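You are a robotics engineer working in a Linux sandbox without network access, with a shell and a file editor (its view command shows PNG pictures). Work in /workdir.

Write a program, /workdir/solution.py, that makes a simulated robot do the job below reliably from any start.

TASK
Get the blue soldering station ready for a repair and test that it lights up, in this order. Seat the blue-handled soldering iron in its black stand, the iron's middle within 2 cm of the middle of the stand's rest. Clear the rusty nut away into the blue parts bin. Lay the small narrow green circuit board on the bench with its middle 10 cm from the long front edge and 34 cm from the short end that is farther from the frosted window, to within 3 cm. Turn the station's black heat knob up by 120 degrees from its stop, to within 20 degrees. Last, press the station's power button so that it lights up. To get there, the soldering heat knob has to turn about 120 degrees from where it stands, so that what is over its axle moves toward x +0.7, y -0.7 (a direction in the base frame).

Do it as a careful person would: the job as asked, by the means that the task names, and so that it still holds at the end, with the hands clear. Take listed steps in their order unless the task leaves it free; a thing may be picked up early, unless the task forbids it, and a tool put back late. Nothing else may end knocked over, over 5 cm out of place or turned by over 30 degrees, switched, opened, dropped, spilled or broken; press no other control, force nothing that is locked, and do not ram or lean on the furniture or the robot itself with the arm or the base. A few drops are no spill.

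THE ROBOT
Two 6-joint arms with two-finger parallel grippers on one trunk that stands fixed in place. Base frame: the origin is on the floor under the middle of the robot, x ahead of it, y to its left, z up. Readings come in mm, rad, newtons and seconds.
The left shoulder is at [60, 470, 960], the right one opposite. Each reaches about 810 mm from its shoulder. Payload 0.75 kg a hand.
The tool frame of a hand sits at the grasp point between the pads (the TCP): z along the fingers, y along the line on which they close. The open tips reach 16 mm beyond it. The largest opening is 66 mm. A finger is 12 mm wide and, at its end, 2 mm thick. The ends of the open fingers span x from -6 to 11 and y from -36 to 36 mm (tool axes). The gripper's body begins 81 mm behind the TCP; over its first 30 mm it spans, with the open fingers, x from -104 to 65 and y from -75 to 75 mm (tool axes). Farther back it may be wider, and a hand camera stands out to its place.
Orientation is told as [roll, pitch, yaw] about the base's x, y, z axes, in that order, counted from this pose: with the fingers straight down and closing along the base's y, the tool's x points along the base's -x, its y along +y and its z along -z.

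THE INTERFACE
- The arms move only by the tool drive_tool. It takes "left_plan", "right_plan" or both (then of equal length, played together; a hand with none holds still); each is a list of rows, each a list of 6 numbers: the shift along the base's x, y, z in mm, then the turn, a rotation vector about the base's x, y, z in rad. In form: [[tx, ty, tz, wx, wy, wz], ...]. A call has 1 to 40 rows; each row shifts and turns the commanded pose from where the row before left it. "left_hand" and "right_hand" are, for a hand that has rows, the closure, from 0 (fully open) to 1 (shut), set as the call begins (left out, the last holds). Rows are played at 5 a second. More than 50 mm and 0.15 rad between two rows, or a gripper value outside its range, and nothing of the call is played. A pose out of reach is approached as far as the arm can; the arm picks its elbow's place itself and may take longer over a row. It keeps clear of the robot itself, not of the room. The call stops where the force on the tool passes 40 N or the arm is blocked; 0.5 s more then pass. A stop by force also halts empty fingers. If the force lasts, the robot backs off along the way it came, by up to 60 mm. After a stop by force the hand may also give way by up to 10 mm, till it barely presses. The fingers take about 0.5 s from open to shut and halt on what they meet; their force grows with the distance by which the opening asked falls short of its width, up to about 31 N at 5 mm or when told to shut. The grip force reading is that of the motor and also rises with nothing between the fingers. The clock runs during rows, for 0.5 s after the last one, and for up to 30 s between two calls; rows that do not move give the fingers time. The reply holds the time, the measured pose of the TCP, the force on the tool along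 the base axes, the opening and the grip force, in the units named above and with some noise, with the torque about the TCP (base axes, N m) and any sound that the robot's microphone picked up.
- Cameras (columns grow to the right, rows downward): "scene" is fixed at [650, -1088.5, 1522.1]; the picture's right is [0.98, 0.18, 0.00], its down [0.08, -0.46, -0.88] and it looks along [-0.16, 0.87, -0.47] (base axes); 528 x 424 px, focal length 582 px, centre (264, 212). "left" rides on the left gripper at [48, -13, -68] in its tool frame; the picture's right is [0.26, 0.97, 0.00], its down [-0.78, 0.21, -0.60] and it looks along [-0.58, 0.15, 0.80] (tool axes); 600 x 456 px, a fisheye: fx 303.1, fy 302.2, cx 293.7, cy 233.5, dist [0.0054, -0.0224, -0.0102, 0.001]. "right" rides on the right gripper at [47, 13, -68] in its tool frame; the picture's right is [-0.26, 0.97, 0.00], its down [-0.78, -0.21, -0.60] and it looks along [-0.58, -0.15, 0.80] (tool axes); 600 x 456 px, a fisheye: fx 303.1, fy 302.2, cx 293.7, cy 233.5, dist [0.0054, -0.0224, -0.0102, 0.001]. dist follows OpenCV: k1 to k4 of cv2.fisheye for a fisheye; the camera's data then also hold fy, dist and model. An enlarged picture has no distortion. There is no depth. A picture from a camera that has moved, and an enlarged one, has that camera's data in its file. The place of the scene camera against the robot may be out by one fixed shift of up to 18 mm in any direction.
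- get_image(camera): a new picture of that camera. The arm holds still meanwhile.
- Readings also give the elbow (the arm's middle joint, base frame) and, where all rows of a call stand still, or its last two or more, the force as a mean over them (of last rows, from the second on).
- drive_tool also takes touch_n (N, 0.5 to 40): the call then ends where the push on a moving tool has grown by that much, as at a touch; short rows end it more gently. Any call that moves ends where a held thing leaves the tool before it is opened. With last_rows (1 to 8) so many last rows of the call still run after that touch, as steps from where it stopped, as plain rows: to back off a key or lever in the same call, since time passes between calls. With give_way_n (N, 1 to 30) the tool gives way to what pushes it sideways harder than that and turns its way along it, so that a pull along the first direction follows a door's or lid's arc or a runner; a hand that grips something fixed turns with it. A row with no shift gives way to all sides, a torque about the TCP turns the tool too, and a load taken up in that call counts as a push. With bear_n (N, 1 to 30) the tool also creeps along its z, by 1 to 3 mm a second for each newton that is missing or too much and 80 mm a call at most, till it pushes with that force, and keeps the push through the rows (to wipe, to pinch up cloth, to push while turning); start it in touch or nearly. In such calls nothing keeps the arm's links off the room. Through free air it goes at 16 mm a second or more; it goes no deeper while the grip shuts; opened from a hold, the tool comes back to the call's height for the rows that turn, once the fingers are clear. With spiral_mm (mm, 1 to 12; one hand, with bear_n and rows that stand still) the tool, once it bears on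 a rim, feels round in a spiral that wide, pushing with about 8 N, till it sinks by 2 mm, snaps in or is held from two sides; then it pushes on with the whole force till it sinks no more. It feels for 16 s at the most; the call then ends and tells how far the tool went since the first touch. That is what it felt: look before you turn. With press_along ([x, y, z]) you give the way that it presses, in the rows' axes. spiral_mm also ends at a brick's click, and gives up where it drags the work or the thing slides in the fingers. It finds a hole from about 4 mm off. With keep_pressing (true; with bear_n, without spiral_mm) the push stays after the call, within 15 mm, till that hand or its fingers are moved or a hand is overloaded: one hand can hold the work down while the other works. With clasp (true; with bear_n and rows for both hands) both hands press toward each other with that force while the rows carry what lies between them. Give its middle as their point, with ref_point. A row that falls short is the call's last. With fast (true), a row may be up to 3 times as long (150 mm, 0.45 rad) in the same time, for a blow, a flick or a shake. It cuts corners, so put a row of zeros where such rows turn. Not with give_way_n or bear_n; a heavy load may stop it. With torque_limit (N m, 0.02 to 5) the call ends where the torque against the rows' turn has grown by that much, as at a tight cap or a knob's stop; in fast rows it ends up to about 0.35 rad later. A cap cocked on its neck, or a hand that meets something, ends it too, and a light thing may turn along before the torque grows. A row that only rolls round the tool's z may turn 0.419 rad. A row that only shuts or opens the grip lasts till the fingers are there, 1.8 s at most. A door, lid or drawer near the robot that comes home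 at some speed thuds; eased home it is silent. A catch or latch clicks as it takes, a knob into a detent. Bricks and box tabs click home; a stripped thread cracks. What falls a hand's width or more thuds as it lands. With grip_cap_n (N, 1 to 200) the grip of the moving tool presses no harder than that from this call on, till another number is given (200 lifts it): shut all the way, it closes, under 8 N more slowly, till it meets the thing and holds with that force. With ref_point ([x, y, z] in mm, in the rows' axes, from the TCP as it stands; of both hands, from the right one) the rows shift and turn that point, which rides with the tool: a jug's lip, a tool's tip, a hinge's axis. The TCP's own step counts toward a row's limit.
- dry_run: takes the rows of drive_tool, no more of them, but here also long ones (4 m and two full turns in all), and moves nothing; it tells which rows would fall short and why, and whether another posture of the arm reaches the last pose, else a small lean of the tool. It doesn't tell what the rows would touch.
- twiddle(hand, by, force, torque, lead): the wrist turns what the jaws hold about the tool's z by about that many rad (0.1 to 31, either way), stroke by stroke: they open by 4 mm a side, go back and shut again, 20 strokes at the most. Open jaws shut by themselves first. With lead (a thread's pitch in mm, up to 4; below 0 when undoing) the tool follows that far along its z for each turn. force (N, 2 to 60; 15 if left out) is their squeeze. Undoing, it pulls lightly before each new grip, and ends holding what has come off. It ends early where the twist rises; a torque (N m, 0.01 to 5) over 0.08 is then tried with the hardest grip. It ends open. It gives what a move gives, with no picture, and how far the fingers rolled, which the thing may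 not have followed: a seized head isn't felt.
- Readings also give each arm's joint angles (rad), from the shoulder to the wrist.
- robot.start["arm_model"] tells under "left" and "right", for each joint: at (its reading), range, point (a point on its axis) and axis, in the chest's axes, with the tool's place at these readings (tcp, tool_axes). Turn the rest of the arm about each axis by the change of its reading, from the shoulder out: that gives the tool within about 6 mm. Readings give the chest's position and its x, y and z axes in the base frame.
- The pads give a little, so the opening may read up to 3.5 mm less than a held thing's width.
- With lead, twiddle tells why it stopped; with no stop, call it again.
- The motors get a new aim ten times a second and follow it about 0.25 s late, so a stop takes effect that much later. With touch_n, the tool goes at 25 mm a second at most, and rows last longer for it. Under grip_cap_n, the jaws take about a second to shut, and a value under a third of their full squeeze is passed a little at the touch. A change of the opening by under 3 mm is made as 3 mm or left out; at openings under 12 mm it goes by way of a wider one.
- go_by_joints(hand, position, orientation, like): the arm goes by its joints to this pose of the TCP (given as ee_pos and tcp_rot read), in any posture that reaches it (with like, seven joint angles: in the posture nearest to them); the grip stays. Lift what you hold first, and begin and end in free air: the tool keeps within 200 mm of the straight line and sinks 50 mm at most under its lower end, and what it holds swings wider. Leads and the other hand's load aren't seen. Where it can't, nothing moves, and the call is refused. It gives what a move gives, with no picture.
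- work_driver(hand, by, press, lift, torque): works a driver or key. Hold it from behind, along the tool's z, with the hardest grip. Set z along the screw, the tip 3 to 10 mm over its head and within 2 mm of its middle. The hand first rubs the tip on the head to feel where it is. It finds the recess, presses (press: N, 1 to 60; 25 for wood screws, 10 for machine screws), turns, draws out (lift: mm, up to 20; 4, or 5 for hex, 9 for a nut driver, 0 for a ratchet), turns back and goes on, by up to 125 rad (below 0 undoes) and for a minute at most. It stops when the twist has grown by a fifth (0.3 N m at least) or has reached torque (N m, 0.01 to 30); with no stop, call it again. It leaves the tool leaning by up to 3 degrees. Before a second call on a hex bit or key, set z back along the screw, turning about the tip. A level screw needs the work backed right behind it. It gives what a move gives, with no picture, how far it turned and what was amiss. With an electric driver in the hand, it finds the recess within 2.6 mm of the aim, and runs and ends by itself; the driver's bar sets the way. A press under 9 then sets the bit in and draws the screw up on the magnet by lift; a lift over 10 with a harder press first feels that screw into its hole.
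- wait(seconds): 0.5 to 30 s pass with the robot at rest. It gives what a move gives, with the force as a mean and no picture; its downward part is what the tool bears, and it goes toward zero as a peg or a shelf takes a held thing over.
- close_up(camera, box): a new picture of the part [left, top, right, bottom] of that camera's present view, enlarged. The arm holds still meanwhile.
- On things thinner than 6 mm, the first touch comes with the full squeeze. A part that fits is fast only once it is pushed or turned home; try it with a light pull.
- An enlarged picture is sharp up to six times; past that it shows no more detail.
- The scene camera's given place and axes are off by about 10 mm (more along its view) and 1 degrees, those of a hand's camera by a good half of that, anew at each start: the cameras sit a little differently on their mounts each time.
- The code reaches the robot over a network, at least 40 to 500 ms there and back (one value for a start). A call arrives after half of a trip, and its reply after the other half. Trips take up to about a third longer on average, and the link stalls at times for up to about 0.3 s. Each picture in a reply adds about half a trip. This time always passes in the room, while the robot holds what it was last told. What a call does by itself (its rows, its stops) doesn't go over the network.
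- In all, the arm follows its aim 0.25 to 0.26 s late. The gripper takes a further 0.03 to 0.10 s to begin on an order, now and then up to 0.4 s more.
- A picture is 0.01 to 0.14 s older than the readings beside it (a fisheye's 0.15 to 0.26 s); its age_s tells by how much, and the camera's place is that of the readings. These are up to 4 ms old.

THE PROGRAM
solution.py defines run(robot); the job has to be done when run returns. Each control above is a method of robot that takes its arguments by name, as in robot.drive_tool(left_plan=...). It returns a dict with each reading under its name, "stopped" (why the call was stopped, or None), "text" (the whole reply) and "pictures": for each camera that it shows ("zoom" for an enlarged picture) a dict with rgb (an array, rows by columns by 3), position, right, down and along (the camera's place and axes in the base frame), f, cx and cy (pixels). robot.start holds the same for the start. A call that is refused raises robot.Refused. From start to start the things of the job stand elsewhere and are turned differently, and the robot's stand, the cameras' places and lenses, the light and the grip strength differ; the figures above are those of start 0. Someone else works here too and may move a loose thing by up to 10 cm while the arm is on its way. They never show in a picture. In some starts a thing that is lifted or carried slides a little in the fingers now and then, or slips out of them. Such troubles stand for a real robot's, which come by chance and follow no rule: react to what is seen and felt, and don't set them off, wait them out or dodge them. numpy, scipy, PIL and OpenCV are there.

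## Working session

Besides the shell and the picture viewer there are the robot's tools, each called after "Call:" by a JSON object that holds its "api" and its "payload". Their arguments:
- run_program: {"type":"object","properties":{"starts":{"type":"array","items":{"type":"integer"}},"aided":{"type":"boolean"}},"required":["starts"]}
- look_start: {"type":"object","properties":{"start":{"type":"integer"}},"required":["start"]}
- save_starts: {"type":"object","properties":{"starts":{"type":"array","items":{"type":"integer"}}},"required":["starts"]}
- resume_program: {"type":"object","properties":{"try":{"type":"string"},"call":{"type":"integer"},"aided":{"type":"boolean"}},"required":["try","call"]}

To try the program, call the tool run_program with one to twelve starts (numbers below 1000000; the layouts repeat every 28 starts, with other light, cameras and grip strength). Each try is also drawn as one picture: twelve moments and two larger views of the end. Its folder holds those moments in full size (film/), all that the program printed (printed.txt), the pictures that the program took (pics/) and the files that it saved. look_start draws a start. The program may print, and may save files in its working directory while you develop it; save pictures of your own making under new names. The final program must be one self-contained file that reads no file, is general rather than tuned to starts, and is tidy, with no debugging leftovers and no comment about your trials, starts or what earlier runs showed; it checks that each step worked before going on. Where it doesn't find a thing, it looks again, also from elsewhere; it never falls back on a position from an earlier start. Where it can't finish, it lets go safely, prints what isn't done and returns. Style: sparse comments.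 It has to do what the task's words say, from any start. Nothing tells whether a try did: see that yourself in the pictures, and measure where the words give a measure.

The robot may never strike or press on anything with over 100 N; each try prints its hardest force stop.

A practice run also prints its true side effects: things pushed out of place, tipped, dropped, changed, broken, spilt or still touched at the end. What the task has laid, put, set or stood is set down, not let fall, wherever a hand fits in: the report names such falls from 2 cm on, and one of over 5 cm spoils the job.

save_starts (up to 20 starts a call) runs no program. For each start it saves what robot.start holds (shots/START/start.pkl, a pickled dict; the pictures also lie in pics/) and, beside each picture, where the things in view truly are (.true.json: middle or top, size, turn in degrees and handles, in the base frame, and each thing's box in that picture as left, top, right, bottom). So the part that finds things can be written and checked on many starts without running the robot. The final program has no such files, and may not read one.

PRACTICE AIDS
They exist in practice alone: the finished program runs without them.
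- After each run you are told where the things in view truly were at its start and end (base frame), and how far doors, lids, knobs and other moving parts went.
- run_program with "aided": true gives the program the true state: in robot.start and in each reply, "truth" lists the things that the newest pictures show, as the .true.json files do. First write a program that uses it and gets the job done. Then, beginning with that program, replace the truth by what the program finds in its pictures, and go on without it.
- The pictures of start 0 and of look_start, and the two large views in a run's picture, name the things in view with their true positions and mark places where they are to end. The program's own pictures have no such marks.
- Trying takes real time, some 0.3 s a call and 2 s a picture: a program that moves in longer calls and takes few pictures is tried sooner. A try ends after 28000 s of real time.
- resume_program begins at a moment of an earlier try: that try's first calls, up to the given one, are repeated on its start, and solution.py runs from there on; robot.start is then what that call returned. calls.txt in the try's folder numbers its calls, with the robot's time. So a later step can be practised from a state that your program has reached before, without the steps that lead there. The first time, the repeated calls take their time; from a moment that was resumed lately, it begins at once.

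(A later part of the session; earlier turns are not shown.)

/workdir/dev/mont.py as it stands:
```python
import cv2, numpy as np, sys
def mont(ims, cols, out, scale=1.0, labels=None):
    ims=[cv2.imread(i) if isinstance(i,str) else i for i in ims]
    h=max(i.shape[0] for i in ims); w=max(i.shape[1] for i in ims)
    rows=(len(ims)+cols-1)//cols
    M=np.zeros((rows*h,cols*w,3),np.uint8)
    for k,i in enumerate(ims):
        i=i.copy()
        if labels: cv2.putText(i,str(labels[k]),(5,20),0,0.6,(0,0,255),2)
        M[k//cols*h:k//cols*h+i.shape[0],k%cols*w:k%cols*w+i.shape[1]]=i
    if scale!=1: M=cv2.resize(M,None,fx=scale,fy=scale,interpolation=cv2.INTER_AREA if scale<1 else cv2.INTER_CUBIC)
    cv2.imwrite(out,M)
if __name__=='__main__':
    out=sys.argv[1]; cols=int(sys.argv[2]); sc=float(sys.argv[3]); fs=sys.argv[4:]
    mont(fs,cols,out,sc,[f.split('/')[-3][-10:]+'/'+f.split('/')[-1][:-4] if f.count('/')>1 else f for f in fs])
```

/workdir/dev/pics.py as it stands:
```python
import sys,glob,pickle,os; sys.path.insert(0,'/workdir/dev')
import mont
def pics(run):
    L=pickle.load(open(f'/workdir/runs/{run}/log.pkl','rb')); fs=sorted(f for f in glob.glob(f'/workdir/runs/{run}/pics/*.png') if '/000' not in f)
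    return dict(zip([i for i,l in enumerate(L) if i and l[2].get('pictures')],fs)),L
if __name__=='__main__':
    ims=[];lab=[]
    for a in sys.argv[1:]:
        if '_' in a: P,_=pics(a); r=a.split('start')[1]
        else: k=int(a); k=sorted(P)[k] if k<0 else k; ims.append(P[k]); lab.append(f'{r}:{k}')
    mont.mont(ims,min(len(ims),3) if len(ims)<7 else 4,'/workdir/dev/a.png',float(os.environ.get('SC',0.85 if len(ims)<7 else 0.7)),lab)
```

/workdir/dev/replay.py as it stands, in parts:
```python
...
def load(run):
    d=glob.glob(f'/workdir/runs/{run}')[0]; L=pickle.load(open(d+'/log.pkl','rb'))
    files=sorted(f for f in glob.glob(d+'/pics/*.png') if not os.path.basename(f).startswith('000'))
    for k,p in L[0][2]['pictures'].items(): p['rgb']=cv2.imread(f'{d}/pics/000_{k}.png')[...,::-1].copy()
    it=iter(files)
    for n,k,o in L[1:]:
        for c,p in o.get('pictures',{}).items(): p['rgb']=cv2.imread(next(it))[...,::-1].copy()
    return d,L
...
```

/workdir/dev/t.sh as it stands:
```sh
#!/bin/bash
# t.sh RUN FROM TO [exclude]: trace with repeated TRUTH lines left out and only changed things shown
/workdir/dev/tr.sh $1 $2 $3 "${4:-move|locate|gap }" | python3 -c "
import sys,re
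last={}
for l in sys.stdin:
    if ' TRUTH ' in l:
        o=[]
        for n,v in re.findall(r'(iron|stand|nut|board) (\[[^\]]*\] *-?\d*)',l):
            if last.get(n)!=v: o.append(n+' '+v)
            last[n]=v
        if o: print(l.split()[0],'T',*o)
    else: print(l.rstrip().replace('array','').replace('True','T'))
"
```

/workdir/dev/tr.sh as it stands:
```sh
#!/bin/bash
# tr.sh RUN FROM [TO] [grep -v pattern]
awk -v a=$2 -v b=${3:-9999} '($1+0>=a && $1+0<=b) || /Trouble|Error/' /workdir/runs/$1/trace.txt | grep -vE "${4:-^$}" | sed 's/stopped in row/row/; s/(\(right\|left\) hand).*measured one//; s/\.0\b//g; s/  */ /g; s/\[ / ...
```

Call:
{"api": "run_program", "payload": {"starts": [5,33,61,9,37,65,49,55,48,54,45,41], "aided": true}}

```text
start 5: the program ran to its end; ended at 495 s after 210 calls; force stops 0; side effects: none; picture: runs/024_start5/film.png
truly, at the start (base frame, mm): soldering iron middle [533.0, -244.0, 911.0], turned -45.0 degrees; iron stand top [394.0, -109.0, 931.0], turned -55.0 degrees; rusty nut middle [449.0, 28.0, 906.0], turned -42.0 degrees; salvage bin middle [566.0, 113.0, 962.0], turned 135.0 degrees; green circuit board middle [317.0, -91.0, 903.0], turned 45.0 degrees; soldering heat knob middle [635.0, -108.0, 926.0], turned to 0.0 degrees (shut 0.0, open 240.0); soldering station power button middle [597.0, -62.0, 926.0], slid to -0.0 (shut 0.0, open 2.0)
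truly, at the end (base frame, mm): soldering iron middle [387.0, -116.0, 937.0], turned -141.0 degrees; iron stand top [394.0, -109.0, 931.0], turned -55.0 degrees; rusty nut middle [601.0, 83.0, 910.0], turned 46.0 degrees; salvage bin middle [567.0, 131.0, 963.0], turned 133.0 degrees; green circuit board middle [537.0, -257.0, 903.0], turned 45.0 degrees; soldering heat knob middle [625.0, -110.0, 926.0], turned to 118.2 degrees (shut 0.0, open 240.0); soldering station power button middle [584.0, -65.0, 926.0], slid to -0.0 (shut 0.0, open 2.0); soldering iron stand middle [419.0, -92.0, 924.0], turned -55.0 degrees; soldering iron lead middle [459.0, 51.0, 938.0]
truly, parts that move: soldering heat knob turns from 0 (shut) to 240 (open) degrees: 0 at the start, 0 to 118.2 on the way, 118.2 at the end; soldering station power button slides from 0 (shut) to 2 (open) mm: -0 at the start, -0 to 1.1 on the way, -0 at the end; left test bench drawer slides from 0 (shut) to 415 (open) mm: 0 at the start, 0 to 0 on the way, 0 at the end

start 33: the program ran to its end; ended at 531 s after 221 calls; force stops 6, the hardest at 40 N; side effects: solder station tipped; rusty nut on the floor; soldering iron on the floor; salvage bin was pushed out of place; picture: runs/024_start33/film.png
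truly, at the start (base frame, mm): soldering iron middle [533.0, -244.0, 911.0], turned -45.0 degrees; iron stand top [394.0, -109.0, 931.0], turned -55.0 degrees; rusty nut middle [449.0, 27.0, 906.0], turned -42.0 degrees; salvage bin middle [566.0, 113.0, 962.0], turned 135.0 degrees; green circuit board middle [317.0, -91.0, 903.0], turned 45.0 degrees; soldering heat knob middle [635.0, -109.0, 926.0], turned to 0.0 degrees (shut 0.0, open 240.0); soldering station power button middle [597.0, -62.0, 926.0], slid to -0.0 (shut 0.0, open 2.0); soldering iron stand middle [419.0, -92.0, 924.0], turned -55.0 degrees; soldering iron lead middle [430.0, -53.0, 908.0]
truly, at the end (base frame, mm): iron stand top [394.0, -109.0, 931.0], turned -55.0 degrees; rusty nut middle [1122.0, -526.0, 6.0], turned 111.0 degrees; salvage bin middle [338.0, 593.0, 62.0], turned -143.0 degrees; green circuit board middle [317.0, -91.0, 903.0], turned 45.0 degrees; soldering iron stand middle [419.0, -92.0, 924.0], turned -55.0 degrees; soldering station cord middle [651.0, 226.0, 927.0]
truly, parts that move: soldering heat knob turns from 0 (shut) to 240 (open) degrees: 0 at the start, 0 to 0 on the way, 0 at the end; soldering station power button slides from 0 (shut) to 2 (open) mm: -0 at the start, -0 to -0 on the way, -0 at the end; left test bench drawer slides from 0 (shut) to 415 (open) mm: 0 at the start, 0 to 0 on the way, 0 at the end
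Stopped: the iron is not in sight. Not done: nut in the bin, circuit board in its place, heat knob turned up, station switched on.

start 61: the program ran to its end; ended at 673 s after 250 calls; force stops 5, the hardest at 40 N; side effects: none; picture: runs/024_start61/film.png
truly, at the start (base frame, mm): soldering iron middle [533.0, -244.0, 911.0], turned -45.0 degrees; iron stand top [394.0, -109.0, 931.0], turned -55.0 degrees; rusty nut middle [449.0, 27.0, 906.0], turned -42.0 degrees; salvage bin middle [566.0, 113.0, 962.0], turned 135.0 degrees; green circuit board middle [317.0, -91.0, 903.0], turned 45.0 degrees; soldering heat knob middle [635.0, -109.0, 926.0], turned to 0.0 degrees (shut 0.0, open 240.0); soldering station power button middle [597.0, -62.0, 926.0], slid to -0.0 (shut 0.0, open 2.0); soldering iron stand middle [419.0, -92.0, 924.0], turned -55.0 degrees; soldering iron lead middle [430.0, -53.0, 908.0]
truly, at the end (base frame, mm): soldering iron middle [387.0, -113.0, 936.0], turned -146.0 degrees; iron stand top [394.0, -108.0, 931.0], turned -55.0 degrees; rusty nut middle [454.0, 19.0, 906.0], turned 3.0 degrees; salvage bin middle [548.0, 157.0, 963.0], turned 131.0 degrees; green circuit board middle [317.0, -91.0, 903.0], turned 45.0 degrees; test bench top top [983.0, -389.0, 900.0], turned -45.0 degrees; soldering heat knob middle [554.0, -66.0, 926.0], turned to 0.0 degrees (shut 0.0, open 240.0); soldering iron stand middle [419.0, -91.0, 924.0], turned -55.0 degrees
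truly, parts that move: soldering heat knob turns from 0 (shut) to 240 (open) degrees: 0 at the start, 0 to 0 on the way, 0 at the end; soldering station power button slides from 0 (shut) to 2 (open) mm: -0 at the start, -0 to -0 on the way, -0 at the end
Stopped: the nut could not be gripped. Not done: nut in the bin, circuit board in its place, heat knob turned up, station switched on.

start 9: the program ran to its end; ended at 565 s after 243 calls; force stops 0; side effects: none; picture: runs/024_start9/film.png
truly, at the start (base frame, mm): soldering iron middle [666.0, -244.0, 911.0], turned -45.0 degrees; iron stand top [388.0, -196.0, 931.0], turned -29.0 degrees; rusty nut middle [392.0, -62.0, 906.0], turned 122.0 degrees; salvage bin middle [566.0, 113.0, 962.0], turned 135.0 degrees; green circuit board middle [311.0, -35.0, 903.0], turned 45.0 degrees; soldering heat knob middle [635.0, -108.0, 926.0], turned to 0.0 degrees (shut 0.0, open 240.0); soldering station power button middle [597.0, -62.0, 926.0], slid to -0.0 (shut 0.0, open 2.0); soldering iron stand middle [403.0, -170.0, 924.0], turned -29.0 degrees
truly, at the end (base frame, mm): soldering iron middle [381.0, -209.0, 936.0], turned -120.0 degrees; iron stand top [387.0, -199.0, 931.0], turned -29.0 degrees; rusty nut middle [605.0, 74.0, 910.0], turned -67.0 degrees; salvage bin middle [566.0, 113.0, 963.0], turned 135.0 degrees; green circuit board middle [537.0, -258.0, 903.0], turned 44.0 degrees; soldering heat knob middle [635.0, -108.0, 926.0], turned to 117.4 degrees (shut 0.0, open 240.0); soldering station power button middle [597.0, -62.0, 926.0], slid to -0.0 (shut 0.0, open 2.0); soldering iron stand middle [402.0, -172.0, 924.0], turned -29.0 degrees
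truly, parts that move: soldering heat knob turns from 0 (shut) to 240 (open) degrees: 0 at the start, 0 to 117.4 on the way, 117.4 at the end; soldering station power button slides from 0 (shut) to 2 (open) mm: -0 at the start, -0 to 0.9 on the way, -0 at the end

start 37: the program ran to its end; ended at 521 s after 220 calls; force stops 0; side effects: none; picture: runs/024_start37/film.png
truly, at the start (base frame, mm): soldering iron middle [666.0, -244.0, 911.0], turned -45.0 degrees; iron stand top [388.0, -196.0, 931.0], turned -29.0 degrees; rusty nut middle [392.0, -62.0, 906.0], turned 122.0 degrees; salvage bin middle [566.0, 113.0, 962.0], turned 135.0 degrees; green circuit board middle [311.0, -35.0, 903.0], turned 45.0 degrees; soldering heat knob middle [635.0, -109.0, 926.0], turned to 0.0 degrees (shut 0.0, open 240.0); soldering station power button middle [597.0, -62.0, 926.0], slid to -0.0 (shut 0.0, open 2.0)
truly, at the end (base frame, mm): soldering iron middle [381.0, -209.0, 936.0], turned -119.0 degrees; iron stand top [388.0, -197.0, 931.0], turned -29.0 degrees; rusty nut middle [603.0, 79.0, 910.0], turned -111.0 degrees; salvage bin middle [566.0, 113.0, 963.0], turned 135.0 degrees; green circuit board middle [538.0, -260.0, 903.0], turned 45.0 degrees; soldering heat knob middle [636.0, -109.0, 926.0], turned to 122.8 degrees (shut 0.0, open 240.0); soldering station power button middle [598.0, -63.0, 926.0], slid to -0.0 (shut 0.0, open 2.0); soldering iron stand middle [402.0, -171.0, 924.0], turned -29.0 degrees
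truly, parts that move: soldering heat knob turns from 0 (shut) to 240 (open) degrees: 0 at the start, 0 to 122.8 on the way, 122.8 at the end; soldering station power button slides from 0 (shut) to 2 (open) mm: -0 at the start, -0 to 1.2 on the way, -0 at the end; left test bench drawer slides from 0 (shut) to 415 (open) mm: 0 at the start, 0 to 0 on the way, 0 at the end

start 65: the program ran to its end; ended at 646 s after 269 calls; force stops 0; side effects: none; picture: runs/024_start65/film.png
truly, at the start (base frame, mm): soldering iron middle [666.0, -244.0, 911.0], turned -45.0 degrees; iron stand top [388.0, -196.0, 931.0], turned -29.0 degrees; rusty nut middle [392.0, -62.0, 906.0], turned 122.0 degrees; salvage bin middle [566.0, 113.0, 962.0], turned 135.0 degrees; green circuit board middle [311.0, -35.0, 903.0], turned 45.0 degrees; soldering heat knob middle [635.0, -109.0, 926.0], turned to 0.0 degrees (shut 0.0, open 240.0); soldering station power button middle [597.0, -62.0, 926.0], slid to -0.0 (shut 0.0, open 2.0); soldering iron stand middle [403.0, -170.0, 924.0], turned -29.0 degrees; soldering iron lead middle [476.0, -95.0, 909.0]
truly, at the end (base frame, mm): soldering iron middle [382.0, -210.0, 936.0], turned -117.0 degrees; iron stand top [387.0, -199.0, 931.0], turned -29.0 degrees; rusty nut middle [603.0, 82.0, 910.0], turned -21.0 degrees; salvage bin middle [566.0, 113.0, 963.0], turned 135.0 degrees; green circuit board middle [537.0, -259.0, 903.0], turned -1.0 degrees; soldering heat knob middle [635.0, -109.0, 926.0], turned to 119.7 degrees (shut 0.0, open 240.0); soldering station power button middle [596.0, -62.0, 926.0], slid to -0.0 (shut 0.0, open 2.0); soldering iron stand middle [401.0, -173.0, 924.0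], turned -29.0 degrees
truly, parts that move: soldering heat knob turns from 0 (shut) to 240 (open) degrees: 0 at the start, 0 to 119.7 on the way, 119.7 at the end; soldering station power button slides from 0 (shut) to 2 (open) mm: -0 at the start, -0 to 0.9 on the way, -0 at the end; left test bench drawer slides from 0 (shut) to 415 (open) mm: 0 at the start, 0 to 0 on the way, 0 at the end

start 49: the program ran to its end; ended at 553 s after 246 calls; force stops 0; side effects: none; picture: runs/024_start49/film.png
truly, at the start (base frame, mm): soldering iron middle [693.0, -233.0, 911.0], turned -45.0 degrees; iron stand top [480.0, -96.0, 931.0], turned 112.0 degrees; rusty nut middle [379.0, -4.0, 906.0], turned 140.0 degrees; salvage bin middle [566.0, 113.0, 962.0], turned 135.0 degrees; green circuit board middle [326.0, -97.0, 903.0], turned 45.0 degrees; soldering heat knob middle [635.0, -109.0, 926.0], turned to 0.0 degrees (shut 0.0, open 240.0); soldering station power button middle [597.0, -62.0, 926.0], slid to -0.0 (shut 0.0, open 2.0); soldering iron stand middle [453.0, -108.0, 924.0], turned 112.0 degrees; soldering iron lead middle [506.0, -94.0, 911.0]
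truly, at the end (base frame, mm): soldering iron middle [477.0, -120.0, 936.0], turned 4.0 degrees; iron stand top [465.0, -122.0, 931.0], turned 93.0 degrees; rusty nut middle [598.0, 76.0, 910.0], turned 21.0 degrees; salvage bin middle [563.0, 111.0, 963.0], turned 135.0 degrees; green circuit board middle [538.0, -257.0, 903.0], turned 45.0 degrees; soldering heat knob middle [635.0, -108.0, 926.0], turned to 119.5 degrees (shut 0.0, open 240.0); soldering station power button middle [596.0, -61.0, 926.0], slid to -0.0 (shut 0.0, open 2.0); soldering iron lead middle [440.0, -125.0, 929.0]; soldering iron stand middle [435.0, -124.0, 924.0], turned 93.0 degrees
truly, parts that move: soldering heat knob turns from 0 (shut) to 240 (open) degrees: 0 at the start, 0 to 119.5 on the way, 119.5 at the end; soldering station power button slides from 0 (shut) to 2 (open) mm: -0 at the start, -0 to 1.5 on the way, -0 at the end; left test bench drawer slides from 0 (shut) to 415 (open) mm: 0 at the start, 0 to 0 on the way, 0 at the end

start 55: the program ran to its end; ended at 602 s after 247 calls; force stops 0; side effects: none; picture: runs/024_start55/film.png
truly, at the start (base frame, mm): soldering iron middle [571.0, -389.0, 911.0], turned -45.0 degrees; iron stand top [388.0, -169.0, 931.0], turned 153.0 degrees; rusty nut middle [460.0, -55.0, 906.0], turned -32.0 degrees; salvage bin middle [566.0, 42.0, 962.0], turned 135.0 degrees; green circuit board middle [310.0, -121.0, 903.0], turned 45.0 degrees; soldering heat knob middle [635.0, -179.0, 926.0], turned to 0.0 degrees (shut 0.0, open 240.0); soldering station power button middle [597.0, -133.0, 926.0], slid to -0.0 (shut 0.0, open 2.0); soldering iron stand middle [374.0, -196.0, 924.0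], turned 153.0 degrees; soldering iron lead middle [492.0, -231.0, 908.0]
truly, at the end (base frame, mm): soldering iron middle [382.0, -173.0, 936.0], turned -117.0 degrees; iron stand top [386.0, -167.0, 931.0], turned 154.0 degrees; rusty nut middle [604.0, 3.0, 910.0], turned 175.0 degrees; salvage bin middle [566.0, 42.0, 963.0], turned 135.0 degrees; green circuit board middle [535.0, -325.0, 903.0], turned 45.0 degrees; soldering heat knob middle [635.0, -179.0, 926.0], turned to 115.7 degrees (shut 0.0, open 240.0); soldering station power button middle [597.0, -132.0, 926.0], slid to -0.0 (shut 0.0, open 2.0); soldering iron stand middle [372.0, -194.0, 924.0], turned 154.0 degrees; soldering iron lead middle [449.0, -127.0, 943.0]
truly, parts that move: soldering heat knob turns from 0 (shut) to 240 (open) degrees: 0 at the start, 0 to 115.7 on the way, 115.7 at the end; soldering station power button slides from 0 (shut) to 2 (open) mm: -0 at the start, -0 to 0.8 on the way, -0 at the end; left test bench drawer slides from 0 (shut) to 415 (open) mm: 0 at the start, 0 to 0 on the way, 0 at the end

start 48: the program ran to its end; ended at 625 s after 253 calls; force stops 0; side effects: none; picture: runs/024_start48/film.png
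truly, at the start (base frame, mm): soldering iron middle [509.0, -286.0, 911.0], turned -45.0 degrees; iron stand top [452.0, -35.0, 931.0], turned 135.0 degrees; rusty nut middle [429.0, 44.0, 906.0], turned -124.0 degrees; salvage bin middle [566.0, 113.0, 962.0], turned 135.0 degrees; green circuit board middle [285.0, -60.0, 903.0], turned 45.0 degrees; soldering heat knob middle [635.0, -109.0, 926.0], turned to 0.0 degrees (shut 0.0, open 240.0); soldering station power button middle [597.0, -62.0, 926.0], slid to -0.0 (shut 0.0, open 2.0); soldering iron lead middle [473.0, -146.0, 908.0]; soldering iron stand middle [431.0, -57.0, 924.0], turned 135.0 degrees
truly, at the end (base frame, mm): soldering iron middle [455.0, -67.0, 937.0], turned -156.0 degrees; iron stand top [462.0, -66.0, 931.0], turned 118.0 degrees; rusty nut middle [607.0, 91.0, 910.0], turned -8.0 degrees; salvage bin middle [564.0, 115.0, 963.0], turned 134.0 degrees; green circuit board middle [536.0, -259.0, 903.0], turned 45.0 degrees; soldering heat knob middle [636.0, -109.0, 926.0], turned to 117.4 degrees (shut 0.0, open 240.0); soldering station power button middle [598.0, -62.0, 926.0], slid to -0.0 (shut 0.0, open 2.0); soldering iron stand middle [436.0, -80.0, 924.0], turned 118.0 degrees
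truly, parts that move: soldering heat knob turns from 0 (shut) to 240 (open) degrees: 0 at the start, 0 to 117.4 on the way, 117.4 at the end; soldering station power button slides from 0 (shut) to 2 (open) mm: -0 at the start, -0 to 1.4 on the way, -0 at the end; left test bench drawer slides from 0 (shut) to 415 (open) mm: 0 at the start, 0 to 0 on the way, 0 at the end

start 54: the program ran to its end; ended at 510 s after 210 calls; force stops 0; side effects: none; picture: runs/024_start54/film.png
truly, at the start (base frame, mm): soldering iron middle [572.0, -284.0, 911.0], turned -44.0 degrees; iron stand top [449.0, -166.0, 931.0], turned -45.0 degrees; rusty nut middle [457.0, -40.0, 906.0], turned -91.0 degrees; salvage bin middle [572.0, 73.0, 962.0], turned -41.0 degrees; green circuit board middle [399.0, -101.0, 903.0], turned 45.0 degrees; soldering heat knob middle [671.0, -144.0, 926.0], turned to 0.0 degrees (shut 0.0, open 240.0); soldering station power button middle [632.0, -98.0, 926.0], slid to -0.0 (shut 0.0, open 2.0); soldering iron stand middle [470.0, -145.0, 924.0], turned -45.0 degrees; soldering iron lead middle [506.0, -77.0, 955.0]
truly, at the end (base frame, mm): soldering iron middle [442.0, -174.0, 936.0], turned -134.0 degrees; iron stand top [449.0, -166.0, 931.0], turned -45.0 degrees; rusty nut middle [607.0, 51.0, 910.0], turned -81.0 degrees; salvage bin middle [572.0, 73.0, 963.0], turned -41.0 degrees; green circuit board middle [571.0, -293.0, 903.0], turned 45.0 degrees; soldering heat knob middle [671.0, -144.0, 926.0], turned to 117.0 degrees (shut 0.0, open 240.0); soldering station power button middle [633.0, -98.0, 926.0], slid to -0.0 (shut 0.0, open 2.0); soldering iron stand middle [470.0, -145.0, 924.0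], turned -45.0 degrees
truly, parts that move: soldering heat knob turns from 0 (shut) to 240 (open) degrees: 0 at the start, 0 to 117 on the way, 117 at the end; soldering station power button slides from 0 (shut) to 2 (open) mm: -0 at the start, -0 to 1.1 on the way, -0 at the end; left test bench drawer slides from 0 (shut) to 415 (open) mm: 0 at the start, 0 to 0 on the way, 0 at the end

start 45: the program ran to its end; ended at 623 s after 250 calls; force stops 0; side effects: none; picture: runs/024_start45/film.png
truly, at the start (base frame, mm): soldering iron middle [482.0, -383.0, 911.0], turned -44.0 degrees; iron stand top [490.0, -150.0, 931.0], turned 102.0 degrees; rusty nut middle [407.0, -13.0, 906.0], turned -51.0 degrees; salvage bin middle [566.0, 42.0, 962.0], turned 135.0 degrees; green circuit board middle [338.0, -132.0, 903.0], turned 45.0 degrees; soldering heat knob middle [635.0, -179.0, 926.0], turned to 0.0 degrees (shut 0.0, open 240.0); soldering station power button middle [597.0, -133.0, 926.0], slid to -0.0 (shut 0.0, open 2.0); soldering iron lead middle [407.0, -139.0, 904.0]; soldering iron stand middle [460.0, -156.0, 924.0], turned 102.0 degrees
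truly, at the end (base frame, mm): soldering iron middle [490.0, -175.0, 938.0], turned -4.0 degrees; iron stand top [478.0, -175.0, 931.0], turned 83.0 degrees; rusty nut middle [601.0, 12.0, 914.0], turned 9.0 degrees; salvage bin middle [566.0, 42.0, 963.0], turned 135.0 degrees; green circuit board middle [538.0, -329.0, 903.0], turned 44.0 degrees; soldering heat knob middle [637.0, -180.0, 926.0], turned to 119.3 degrees (shut 0.0, open 240.0); soldering station power button middle [598.0, -134.0, 926.0], slid to -0.0 (shut 0.0, open 2.0); soldering iron stand middle [448.0, -171.0, 924.0], turned 83.0 degrees; soldering iron lead middle [397.0, -82.0, 907.0]
truly, parts that move: soldering heat knob turns from 0 (shut) to 240 (open) degrees: 0 at the start, 0 to 119.3 on the way, 119.3 at the end; soldering station power button slides from 0 (shut) to 2 (open) mm: -0 at the start, -0 to 0.7 on the way, -0 at the end; left test bench drawer slides from 0 (shut) to 415 (open) mm: 0 at the start, 0 to 0 on the way, 0 at the end

start 41: the program ran to its end; ended at 576 s after 233 calls; force stops 0; side effects: none; picture: runs/024_start41/film.png
truly, at the start (base frame, mm): soldering iron middle [585.0, -314.0, 911.0], turned -45.0 degrees; iron stand top [513.0, -73.0, 931.0], turned 11.0 degrees; rusty nut middle [299.0, -26.0, 906.0], turned 44.0 degrees; salvage bin middle [601.0, 148.0, 962.0], turned 135.0 degrees; green circuit board middle [407.0, 16.0, 903.0], turned 45.0 degrees; soldering heat knob middle [671.0, -73.0, 926.0], turned to 0.0 degrees (shut 0.0, open 240.0); soldering station power button middle [632.0, -27.0, 926.0], slid to -0.0 (shut 0.0, open 2.0)
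truly, at the end (base frame, mm): soldering iron middle [517.0, -84.0, 936.0], turned -77.0 degrees; iron stand top [514.0, -72.0, 931.0], turned 11.0 degrees; rusty nut middle [635.0, 114.0, 910.0], turned -142.0 degrees; salvage bin middle [601.0, 148.0, 963.0], turned 135.0 degrees; green circuit board middle [568.0, -223.0, 903.0], turned 30.0 degrees; soldering heat knob middle [668.0, -72.0, 926.0], turned to 111.5 degrees (shut 0.0, open 240.0)
truly, parts that move: soldering heat knob turns from 0 (shut) to 240 (open) degrees: 0 at the start, 0 to 111.5 on the way, 111.5 at the end; soldering station power button slides from 0 (shut) to 2 (open) mm: -0 at the start, -0 to 0.8 on the way, -0 at the end; left test bench drawer slides from 0 (shut) to 415 (open) mm: 0 at the start, 0 to 0 on the way, 0 at the end
```

```bash
cd /workdir; dev/t.sh 024_start33 62 130 'locate|find bin|find stand|find iron|find c|# scan|# review|load |iron_off|# stow' | cut -c1-150 | head -50; echo; dev/t.sh 024_start61 62 130 'locate|find bin|find stand|find iron|find c|# scan|# review|load |iron_off|# stow' | cut -c1-150 | head -50
```

```text
62 STOP row 6 [[-1.9,0,-1.7],[5.1,2.8,3]]
62 move R 34 at [551 -227 988] err [149.8 -118.3 -7.8] F [5 3 3] gap 0 row 6
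62 ##### set_down
63 gap 66 -> 65.5 0.1
64 gap 66 -> 65.5 0
65 move R 38 at [352 -240 1101] err [-1 0 1.3] F [11 9 6] gap 65.5
66 T iron [566,-222,911] -35 stand [394,-109,931] -55 nut [449,27,906] -42 board [317,-91,903] 45
67 move R 12 at [233 -118 1098] err [2.5 0.3 -2 ] F [-7 -16 -10] gap 65.5
69 move R 9 at [344 -104 1098] err [1.9 -1.7 -0.6] F [-15 -18 -14] gap 65.5
71 move R 10 at [437 -180 1148] err [2.4 -1.1 0.9] F [7 7 2] gap 65.5
73 move R 22 at [453 -127 1092] err [1 -0.8 -3.6] F [-11 -10 -7] gap 65.5
75 move R 12 at [332 -19 1096] err [1.3 -0.7 0.1] F [8 13 4] gap 65.5
76 find nut T [76.8 239.1 6 ] yaw -27 q 0.53 seen 1.00 moved [0 0 0]
76 iron_way cost 0.9 gap 50 z [-0.2 0.9 -10 ] x [9.8 1.8 -0 ]
77 gap 50 -> 49.5 0
78 move R 35 at [562 -223 960] err [1.5 -0.1 -1.8] F [-30 -13 -7] gap 49.5
80 move R 4 at [563 -219 935] err [1.4 1.5 -0.2] F [3 2 6] gap 49.5
81 move R 4 at [565 -219 918] err [2.6 0.3 0.5] F [8 3 10] gap 49.5
82 gap 0 -> 17.3 33
82 seat_way cost 0.3 gap 36 z [-0.6 1.1 -9.9] x [-1.8 -9.8 -1 ]
83 move R 34 at [403 -109 986] err [2.7 0.9 -1.5] F [18 18 2] gap 17.3
84 T iron [396,-108,980] -145
84 ##### hunt stand
85 move R 11 at [442 -206 1076] err [1.5 -1.8 -3.7] F [-2 -0 -11] gap 17.1
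86 T iron [433,-210,1070] -134
86 seat_way cost 1.9 gap 36 z [-0.3 2.6 -9.7] x [-2 -9.5 -2.5]
87 move R 11 at [405 -108 985] err [3 -0 -2.4] F [16 16 2] gap 17.1
88 T iron [396,-109,978] -147
90 move R 3 calls 2 at [401 -109 962] err [-1 -0.8 -0.8] F [-9 -10 -4] gap 17.1
92 move R 6 calls 2 at [404 -107 945] err [2 1.1 4 ] F [-1 -1 11] gap 16.8
93 move R 7 at [394 -113 944] err [1.6 1.3 2.8] F [14 15 2] gap 16.8
94 gap 36 -> 35.8 0.1
95 move R 6 at [387 -125 984] err [1.4 -1.9 -1.7] F [-1 -0 -10] gap 35.8
96 gap 66 -> 65.8 0
97 move R 18 at [355 -242 1099] err [2 -1.6 -0.7] F [-0 0 -10] gap 65.8
98 T iron [385,-115,936] -146
99 move R 13 at [231 -120 1099] err [1.1 -1.1 -0.8] F [-6 -16 -12] gap 65.8
101 move R 9 at [344 -104 1097] err [1.1 -1.5 -1.5] F [-15 -19 -15] gap 65.8
103 move R 10 at [437 -180 1148] err [2 -0.9 0.9] F [3 4 -2] gap 65.8
105 move R 22 at [454 -127 1094] err [2.1 -0.9 -2.2] F [6 5 9] gap 65.8
107 move R 12 at [332 -19 1095] err [1.4 -0.7 -1 ] F [11 17 6] gap 65.8
108 find nut T [76.8 239.1 6 ] yaw -27 q 0.50 seen 1.00 moved [0 0 0]
108 ##### uncover_board
108 ##### bin_nut
108 nut_way cost 13.2 gap 33 z [2.7 4.7 -8.4] x [6.3 5.7 5.2]
108 nut_way cost 13.4 gap 39 z [2.7 4.7 -8.4] x [6.3 5.7 5.2]
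108 nut_way cost 13.2 gap 33 z [2.7 4.7 -8.4] x [6.3 5.7 5.2]
109 gap 33 -> 33 0
110 move R 25 at [352 -423 1146] err [2.4 -0.3 0.6] F [13 3 8] gap 65.8
112 move L 54 calls 2 at [420 13 950] err [0.8 -3.5 -1.6] F [-8 15 -1] gap 33

62 T iron [393,-110,978] -146 stand [394,-109,931] -55 nut [449,27,906] -42 board [317,-91,903] 45
62 ##### hunt stand
63 move R 11 at [440 -205 1076] err [0.3 -0.5 -3.9] F [3 2 -8] gap 16.8
64 T iron [429,-209,1071] -135
64 seat_way cost 0.5 gap 36 z [0.2 1 -9.9] x [-1.8 -9.8 -1 ]
65 move R 11 at [405 -106 984] err [0.4 -0.5 -2.7] F [4 5 6] gap 16.8
66 T iron [394,-110,978] -145
67 move R 3 at [403 -105 960] err [-0.8 0.7 -2 ] F [1 2 5] gap 16.8
68 move R 5 at [406 -105 943] err [1.5 0.1 2.5] F [8 10 16] gap 16.8
69 move R 7 at [396 -111 941] err [1.2 0.4 1.2] F [16 17 3] gap 16.8
70 gap 36 -> 35.8 0
71 move R 6 at [392 -116 984] err [-0.2 -1 -1.1] F [-1 -1 -10] gap 35.8
72 gap 66 -> 65.8 0.1
73 move R 18 at [359 -236 1100] err [0.4 -0.1 -0.1] F [14 12 8] gap 65.8
74 T iron [385,-116,936] -145
75 move R 12 at [234 -115 1098] err [-0.2 -0.6 -2.2] F [-8 -16 -12] gap 65.8
77 move R 9 at [346 -99 1097] err [-0.5 -0.6 -1.6] F [-17 -20 -15] gap 65.8
79 move R 10 at [438 -176 1147] err [-1.3 -0.9 0.1] F [8 8 3] gap 65.8
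81 move R 22 at [456 -122 1093] err [-0.3 -0.4 -2.9] F [-10 -10 -4] gap 65.8
83 move R 12 at [335 -14 1097] err [-0.2 0.3 0.5] F [16 25 13] gap 65.8
84 find nut T [77.2 234.9 6 ] yaw -27 q 0.55 seen 1.00 moved [0 0 0]
84 ##### uncover_board
84 ##### bin_nut
84 nut_way cost 16 gap 33 z [2.7 4.7 -8.4] x [6.3 5.7 5.2]
84 nut_way cost 16 gap 33 z [2.7 4.7 -8.4] x [6.3 5.7 5.2]
84 nut_way cost 16 gap 33 z [2.7 4.7 -8.4] x [6.3 5.7 5.2]
85 gap 33 -> 33 0
86 move R 25 at [349 -422 1145] err [-0.7 0.6 0.4] F [13 4 8] gap 65.8
88 move L 54 calls 2 at [421 14 953] err [0.5 -3.3 0.8] F [-3 6 4] gap 33
89 find nut T [77.4 235 6 ] yaw 32 q 0.48 seen 1.00 moved [0.2 0.1 0 ]
90 move L 4 at [436 20 928] err [0.4 -1.5 -1.5] F [-11 19 -1] gap 33
91 move L 4 at [443 21 915] err [-1.2 -3.1 1.3] F [3 -13 13] gap 32.2
92 gap 0 -> 23 33
92 snared False near -2 gate 0.1
93 move L 6 at [426 17 950] err [6.8 2.9 -2.7] F [6 -2 -10] gap 23
93 bin_way cost 8.3 gap 32 z [5 1.6 -8.5] x [-8.7 0.7 -4.9]
94 STOP row 11 [[-1,5.5,-3.3],[-1.2,-0.3,-2.3]]
94 move L 46 at [429 26 1029] err [-180.2 -48.1 -51.8] F [-1 6 -3] gap 23 row 11
94 ##### set_down
96 move L 9 calls 2 at [381 -15 945] err [3.1 1.7 0.2] F [3 12 -6] gap 23
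97 T iron [385,-118,937] -142 nut [390,-9,937] -56
98 move L 3 at [380 -17 929] err [2 -0.4 0.1] F [6 1 3] gap 23
99 move L 4 at [378 -17 916] err [0.5 -0.9 2.5] F [8 -3 7] gap 23
100 gap 36 -> 36 0
101 move L 6 at [328 -32 952] err [-11.9 -6.9 1.7] F [2 -2 -8] gap 36.2
102 gap 66 -> 66 0.2
104 move L 49 calls 2 at [488 133 1107] err [-10.9 -6 1.9] F [1 -2 -7] gap 66
105 T iron [385,-118,937] -141 nut [386,-10,906] -47
105 shows_nut False
106 gap 66 -> 66 0
```

```bash
cd /workdir; dev/t.sh 024_start33 110 140 'find bin|find stand|find iron|find c|# scan|# review|load |iron_off|# stow' | cut -c1-150 | head -32; sed -n '/^9[3-4] /p' runs/024_start61/trace.txt | cut -c1-260; python3 - <<'E'
import pickle
L=pickle.load(open('/workdir/runs/024_start61/log.pkl','rb'))
print(L[94][2]['text'][:400])
E
python3 dev/pics.py 024_start61 89 97 105 024_start33 113 $(python3 - <<'E'
import sys; sys.path.insert(0,'/workdir/dev')
from pics import pics
P,_=pics('024_start33'); print(*[k for k in sorted(P) if k>113][:2])
E
)
```

```text
110 move R 25 at [352 -423 1146] err [2.4 -0.3 0.6] F [13 3 8] gap 65.8
112 move L 54 calls 2 at [420 13 950] err [0.8 -3.5 -1.6] F [-8 15 -1] gap 33
113 T iron [385,-115,936] -146 stand [394,-109,931] -55 nut [449,27,906] -42 board [317,-91,903] 45
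113 locate L T [-0.8 0.5 0.7] [-0.4 0.7 -0.7]
113 find nut T [77 239.6 6 ] yaw -24 q 0.63 seen 1.00 moved [0.2 0.4 0 ]
115 move L 4 calls 2 at [434 21 928] err [0 0.4 -0.8] F [12 -26 0] gap 33
117 move L 4 calls 2 at [442 20 916] err [-1.6 -3.2 1.7] F [-9 11 5] gap 33
118 gap 0 -> 22.7 32.8
118 snared False near -2 gate 0
119 move L 6 at [430 18 950] err [11.3 4.9 -3.2] F [10 -2 -10] gap 22.4
119 bin_way cost 9 gap 32 z [5 1.6 -8.5] x [-8.7 0.8 -4.9]
120 STOP row 11 [[-5.7,14.2,-5.9],[-0.9,-1.2,-2.9]]
120 move L 46 at [435 26 1031] err [-172.4 -46.3 -49.2] F [-6 14 -6] gap 22.3 row 11
120 ##### set_down
121 move L 9 at [391 -2 943] err [0.4 1.8 -2 ] F [2 -2 6] gap 22.3
122 T iron [385,-117,936] -143 nut [403,5,935] -53
122 locate L T [0.1 1 0 ] [-0.1 -0.2 -0.1]
123 move L 2 at [390 -4 928] err [-0.6 -1.1 -0 ] F [1 -0 5] gap 22.3
124 move L 4 at [391 -4 915] err [-0.1 -0.8 1.4] F [1 -3 6] gap 22.3
125 gap 36 -> 35.9 0.1
126 move L 6 at [362 -9 950] err [-1.8 -1.3 0.6] F [1 -0 -8] gap 36.3
127 gap 66 -> 66 0.2
129 move L 53 calls 2 at [496 138 1106] err [-2.2 0.1 1.2] F [4 -5 -4] gap 66
130 T nut [402,5,906] -49
130 locate L T [1.7 -2.4 -5.1] [0.3 0.8 0.5]
130 shows_nut False
131 gap 66 -> 66 0.2
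132 move L 31 at [523 163 1105] err [0.3 -0.4 -2.3] F [7 -5 7] gap 66
133 locate L False [0 0 0] [0 0 0]
133 shows_nut False
134 gap 66 -> 65.8 0.1
135 move L 28 at [348 422 1146] err [-1.9 -1.2 0.9] F [13 -3 6] gap 66
93   move left 6 calls 1 at [426.  17. 950.] err [ 6.8  2.9 -2.7] F [  6.  -2. -10.] gap 23.0 
93 bin_way cost 8.3 gap 32 z [ 5.   1.6 -8.5] x [-8.7  0.7 -4.9]
94 STOP stopped in row 11 (left hand): the force on the tool passed its limit at 40 N (the readings are from after the stop); the commanded pose is now the measured one [[-1.0, 5.5, -3.3], [-1.2, -0.3, -2.3]]
94   move left 46 calls 1 at [ 429.   26. 1029.] err [-180.2  -48.1  -51.8] F [-1.  6. -3.] gap 23.0 stopped in row 11 (left hand): the force on the tool passed its limit at 40 N (the readings are from after the stop); the commanded pose is now the measured on
94 ##### set_down
t: 251.4
left_ee_pos: [418.1, 15.2, 1034.4]
left_tcp_rot: [0.002, 0.682, -3.103]
left_force: [-1.0, 5.5, -3.3]
left_torque: [-0.1, 0.16, -0.06]
left_finger_gap: 23.0
left_finger_force: 33.3
left_joint angles: [1.103, 0.583, 0.0, 0.949, -0.632, 1.333, -1.936]
left_elbow: [157.1, 277.9, 1178.0]
right_ee_pos: [342.9, -426.4, 1147.3]
right_tcp_rot: [-0.035, 0.021, 0.017]
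right_force: [-1.2, -0.3, -2.3
```

View /workdir/dev/a.png

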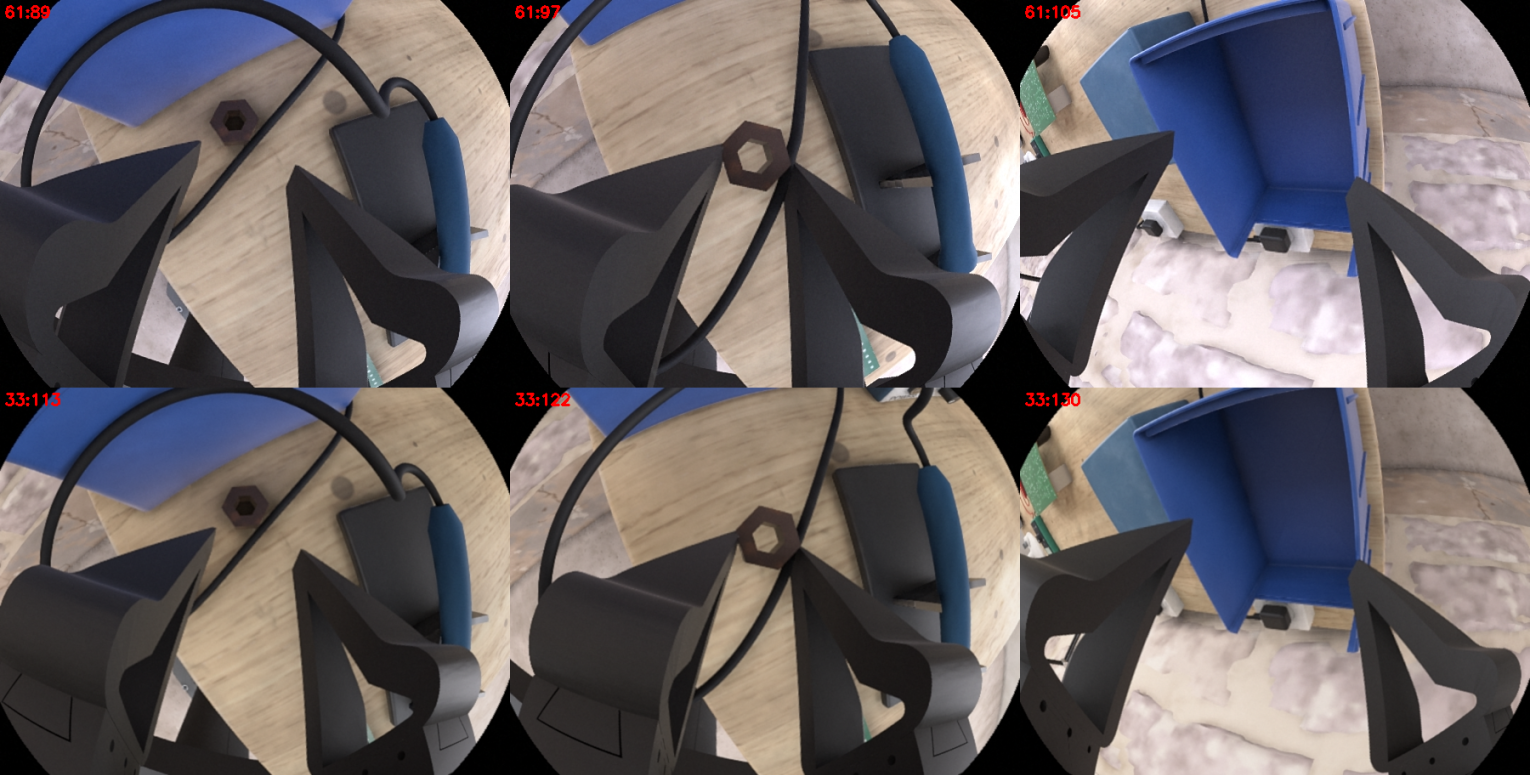

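```bash
cd /workdir; dev/t.sh 024_start33 135 220 'locate|find stand|find iron|find c|# scan|# review|load |iron_off|# stow|move R' | cut -c1-150 | head -40; dev/t.sh 024_start33 33 62 'locate|find |# scan|# review|load |iron_off|# stow| move|gap ' | cut -c1-150 | head -30
```

```text
135 move L 28 at [348 422 1146] err [-1.9 -1.2 0.9] F [13 -3 6] gap 66
136 move R 13 at [356 -241 1096] err [2.1 -0.7 -4.3] F [-13 -11 -9] gap 65.8
137 T iron [385,-117,936] -143 stand [394,-109,931] -55 nut [402,5,906] -49 board [317,-91,903] 45
138 move R 13 at [234 -120 1097] err [4.4 -1.1 -2.9] F [-5 -11 -6] gap 65.8
140 move R 9 at [345 -105 1094] err [2.9 -2.2 -4.7] F [-15 -18 -14] gap 65.8
142 move R 10 at [437 -179 1146] err [1.9 -0.2 -1.1] F [-3 -1 -10] gap 65.8
144 move R 22 at [456 -126 1093] err [3.9 -0.6 -2.9] F [-1 -1 3] gap 65.8
146 move R 12 at [334 -18 1094] err [2.8 0.3 -1.9] F [14 23 11] gap 65.8
147 find bin T [90 395.7 62 ] yaw 88 q 0.94 seen 1.00 moved [-9.7 11.9 0 ]
147 find nut T [59 191 6] yaw 84 q 0.47 seen 1.00 moved [-1.5 6.6 -0.5]
147 nut_way cost 1.6 gap 39 z [1.3 0.6 -9.9] x [9.1 4 1.4]
147 nut_way cost 3.7 gap 46 z [0.7 1.8 -9.8] x [9.1 3.8 1.4]
147 nut_way cost 1.6 gap 39 z [1.3 0.6 -9.9] x [9.1 4 1.4]
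148 gap 39 -> 39 0.2
149 move R 25 at [354 -423 1142] err [4.4 0.4 -3 ] F [11 3 6] gap 65.8
151 move L 49 calls 2 at [394 5 962] err [-1.3 -2.1 3.6] F [-1 2 2] gap 39
152 find nut T [59.1 190.7 6 ] yaw 26 q 0.48 seen 1.00 moved [0.1 -0.3 0 ]
153 move L 5 at [398 6 932] err [-0.8 -0 0.4] F [1 -3 5] gap 39
154 move L 4 at [400 5 915] err [-1.5 -0.2 1.1] F [2 -4 8] gap 39
155 gap 0 -> 22.8 33.1
155 snared False near 10 gate 0
156 move L 6 at [394 7 960] err [-0.9 -0.4 0.4] F [4 -7 -7] gap 22.8
156 bin_way cost 5.3 gap 32 z [4.1 1.4 -9 ] x [-9.1 1.1 -4 ]
160 STOP row 3 [[-7.4,4.9,-4],[4.6,0.9,4.7]]
162 STOP row 3 [[-18.7,8.3,-10.1],[4.3,0.1,4.9]]
163 move L 47 calls 7 at [603 92 1074] err [2.9 -2.5 -2.2] F [-30 2 -11] gap 22.7
164 T iron [426,-84,946] -140 nut [604,83,1064] 97
164 stays False
164 ##### hunt bin
165 move L 13 at [439 98 1058] err [16 16.7 -17.6] F [24 -24 3] gap 22.6
166 T iron [424,-70,930] -110 nut [435,99,1046] 117
166 find bin T [75.1 412.3 62 ] yaw 87 q 0.88 seen 0.63 moved [-14.8 16.6 0 ]
166 bin_way cost 3.1 gap 32 z [4.1 1.4 -9 ] x [-9.1 1.1 -4 ]
170 move L 15 calls 4 at [595 107 1077] err [-5.6 -10.1 0.8] F [-11 -21 -1] gap 22.7
171 T iron [429,-70,944] -121 nut [593,101,1066] 95
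173 STOP row 3 [[7.8,-9.6,4.9],[1.6,-0.3,0.8]]
173 move L 4 calls 2 at [595 106 1039] err [-6.3 -10.9 0 ] F [8 -10 5] gap 22.6 row 3
177 move L 5 calls 4 at [594 105 996] err [-6.5 -11.6 2.6] F [-34 -8 2] gap 20
178 STOP row 7 [[2.8,-2.3,2.1],[1.9,0.7,1.4]]
178 move L 5 at [595 100 969] err [-6.4 -16.4 20.4] F [3 -2 2] gap 19.9 row 7
33 T iron [533,-244,911] -45 stand [394,-109,931] -55 nut [449,27,906] -42 board [317,-91,903] 45
33 ##### seat_iron
40 STOP row 7 [[2.1,0.7,0.5],[-7.8,-3.6,-0.2]]
40 ##### set_down
44 T iron [556,-228,911] -36
62 STOP row 6 [[-1.9,0,-1.7],[5.1,2.8,3]]
62 ##### set_down
```

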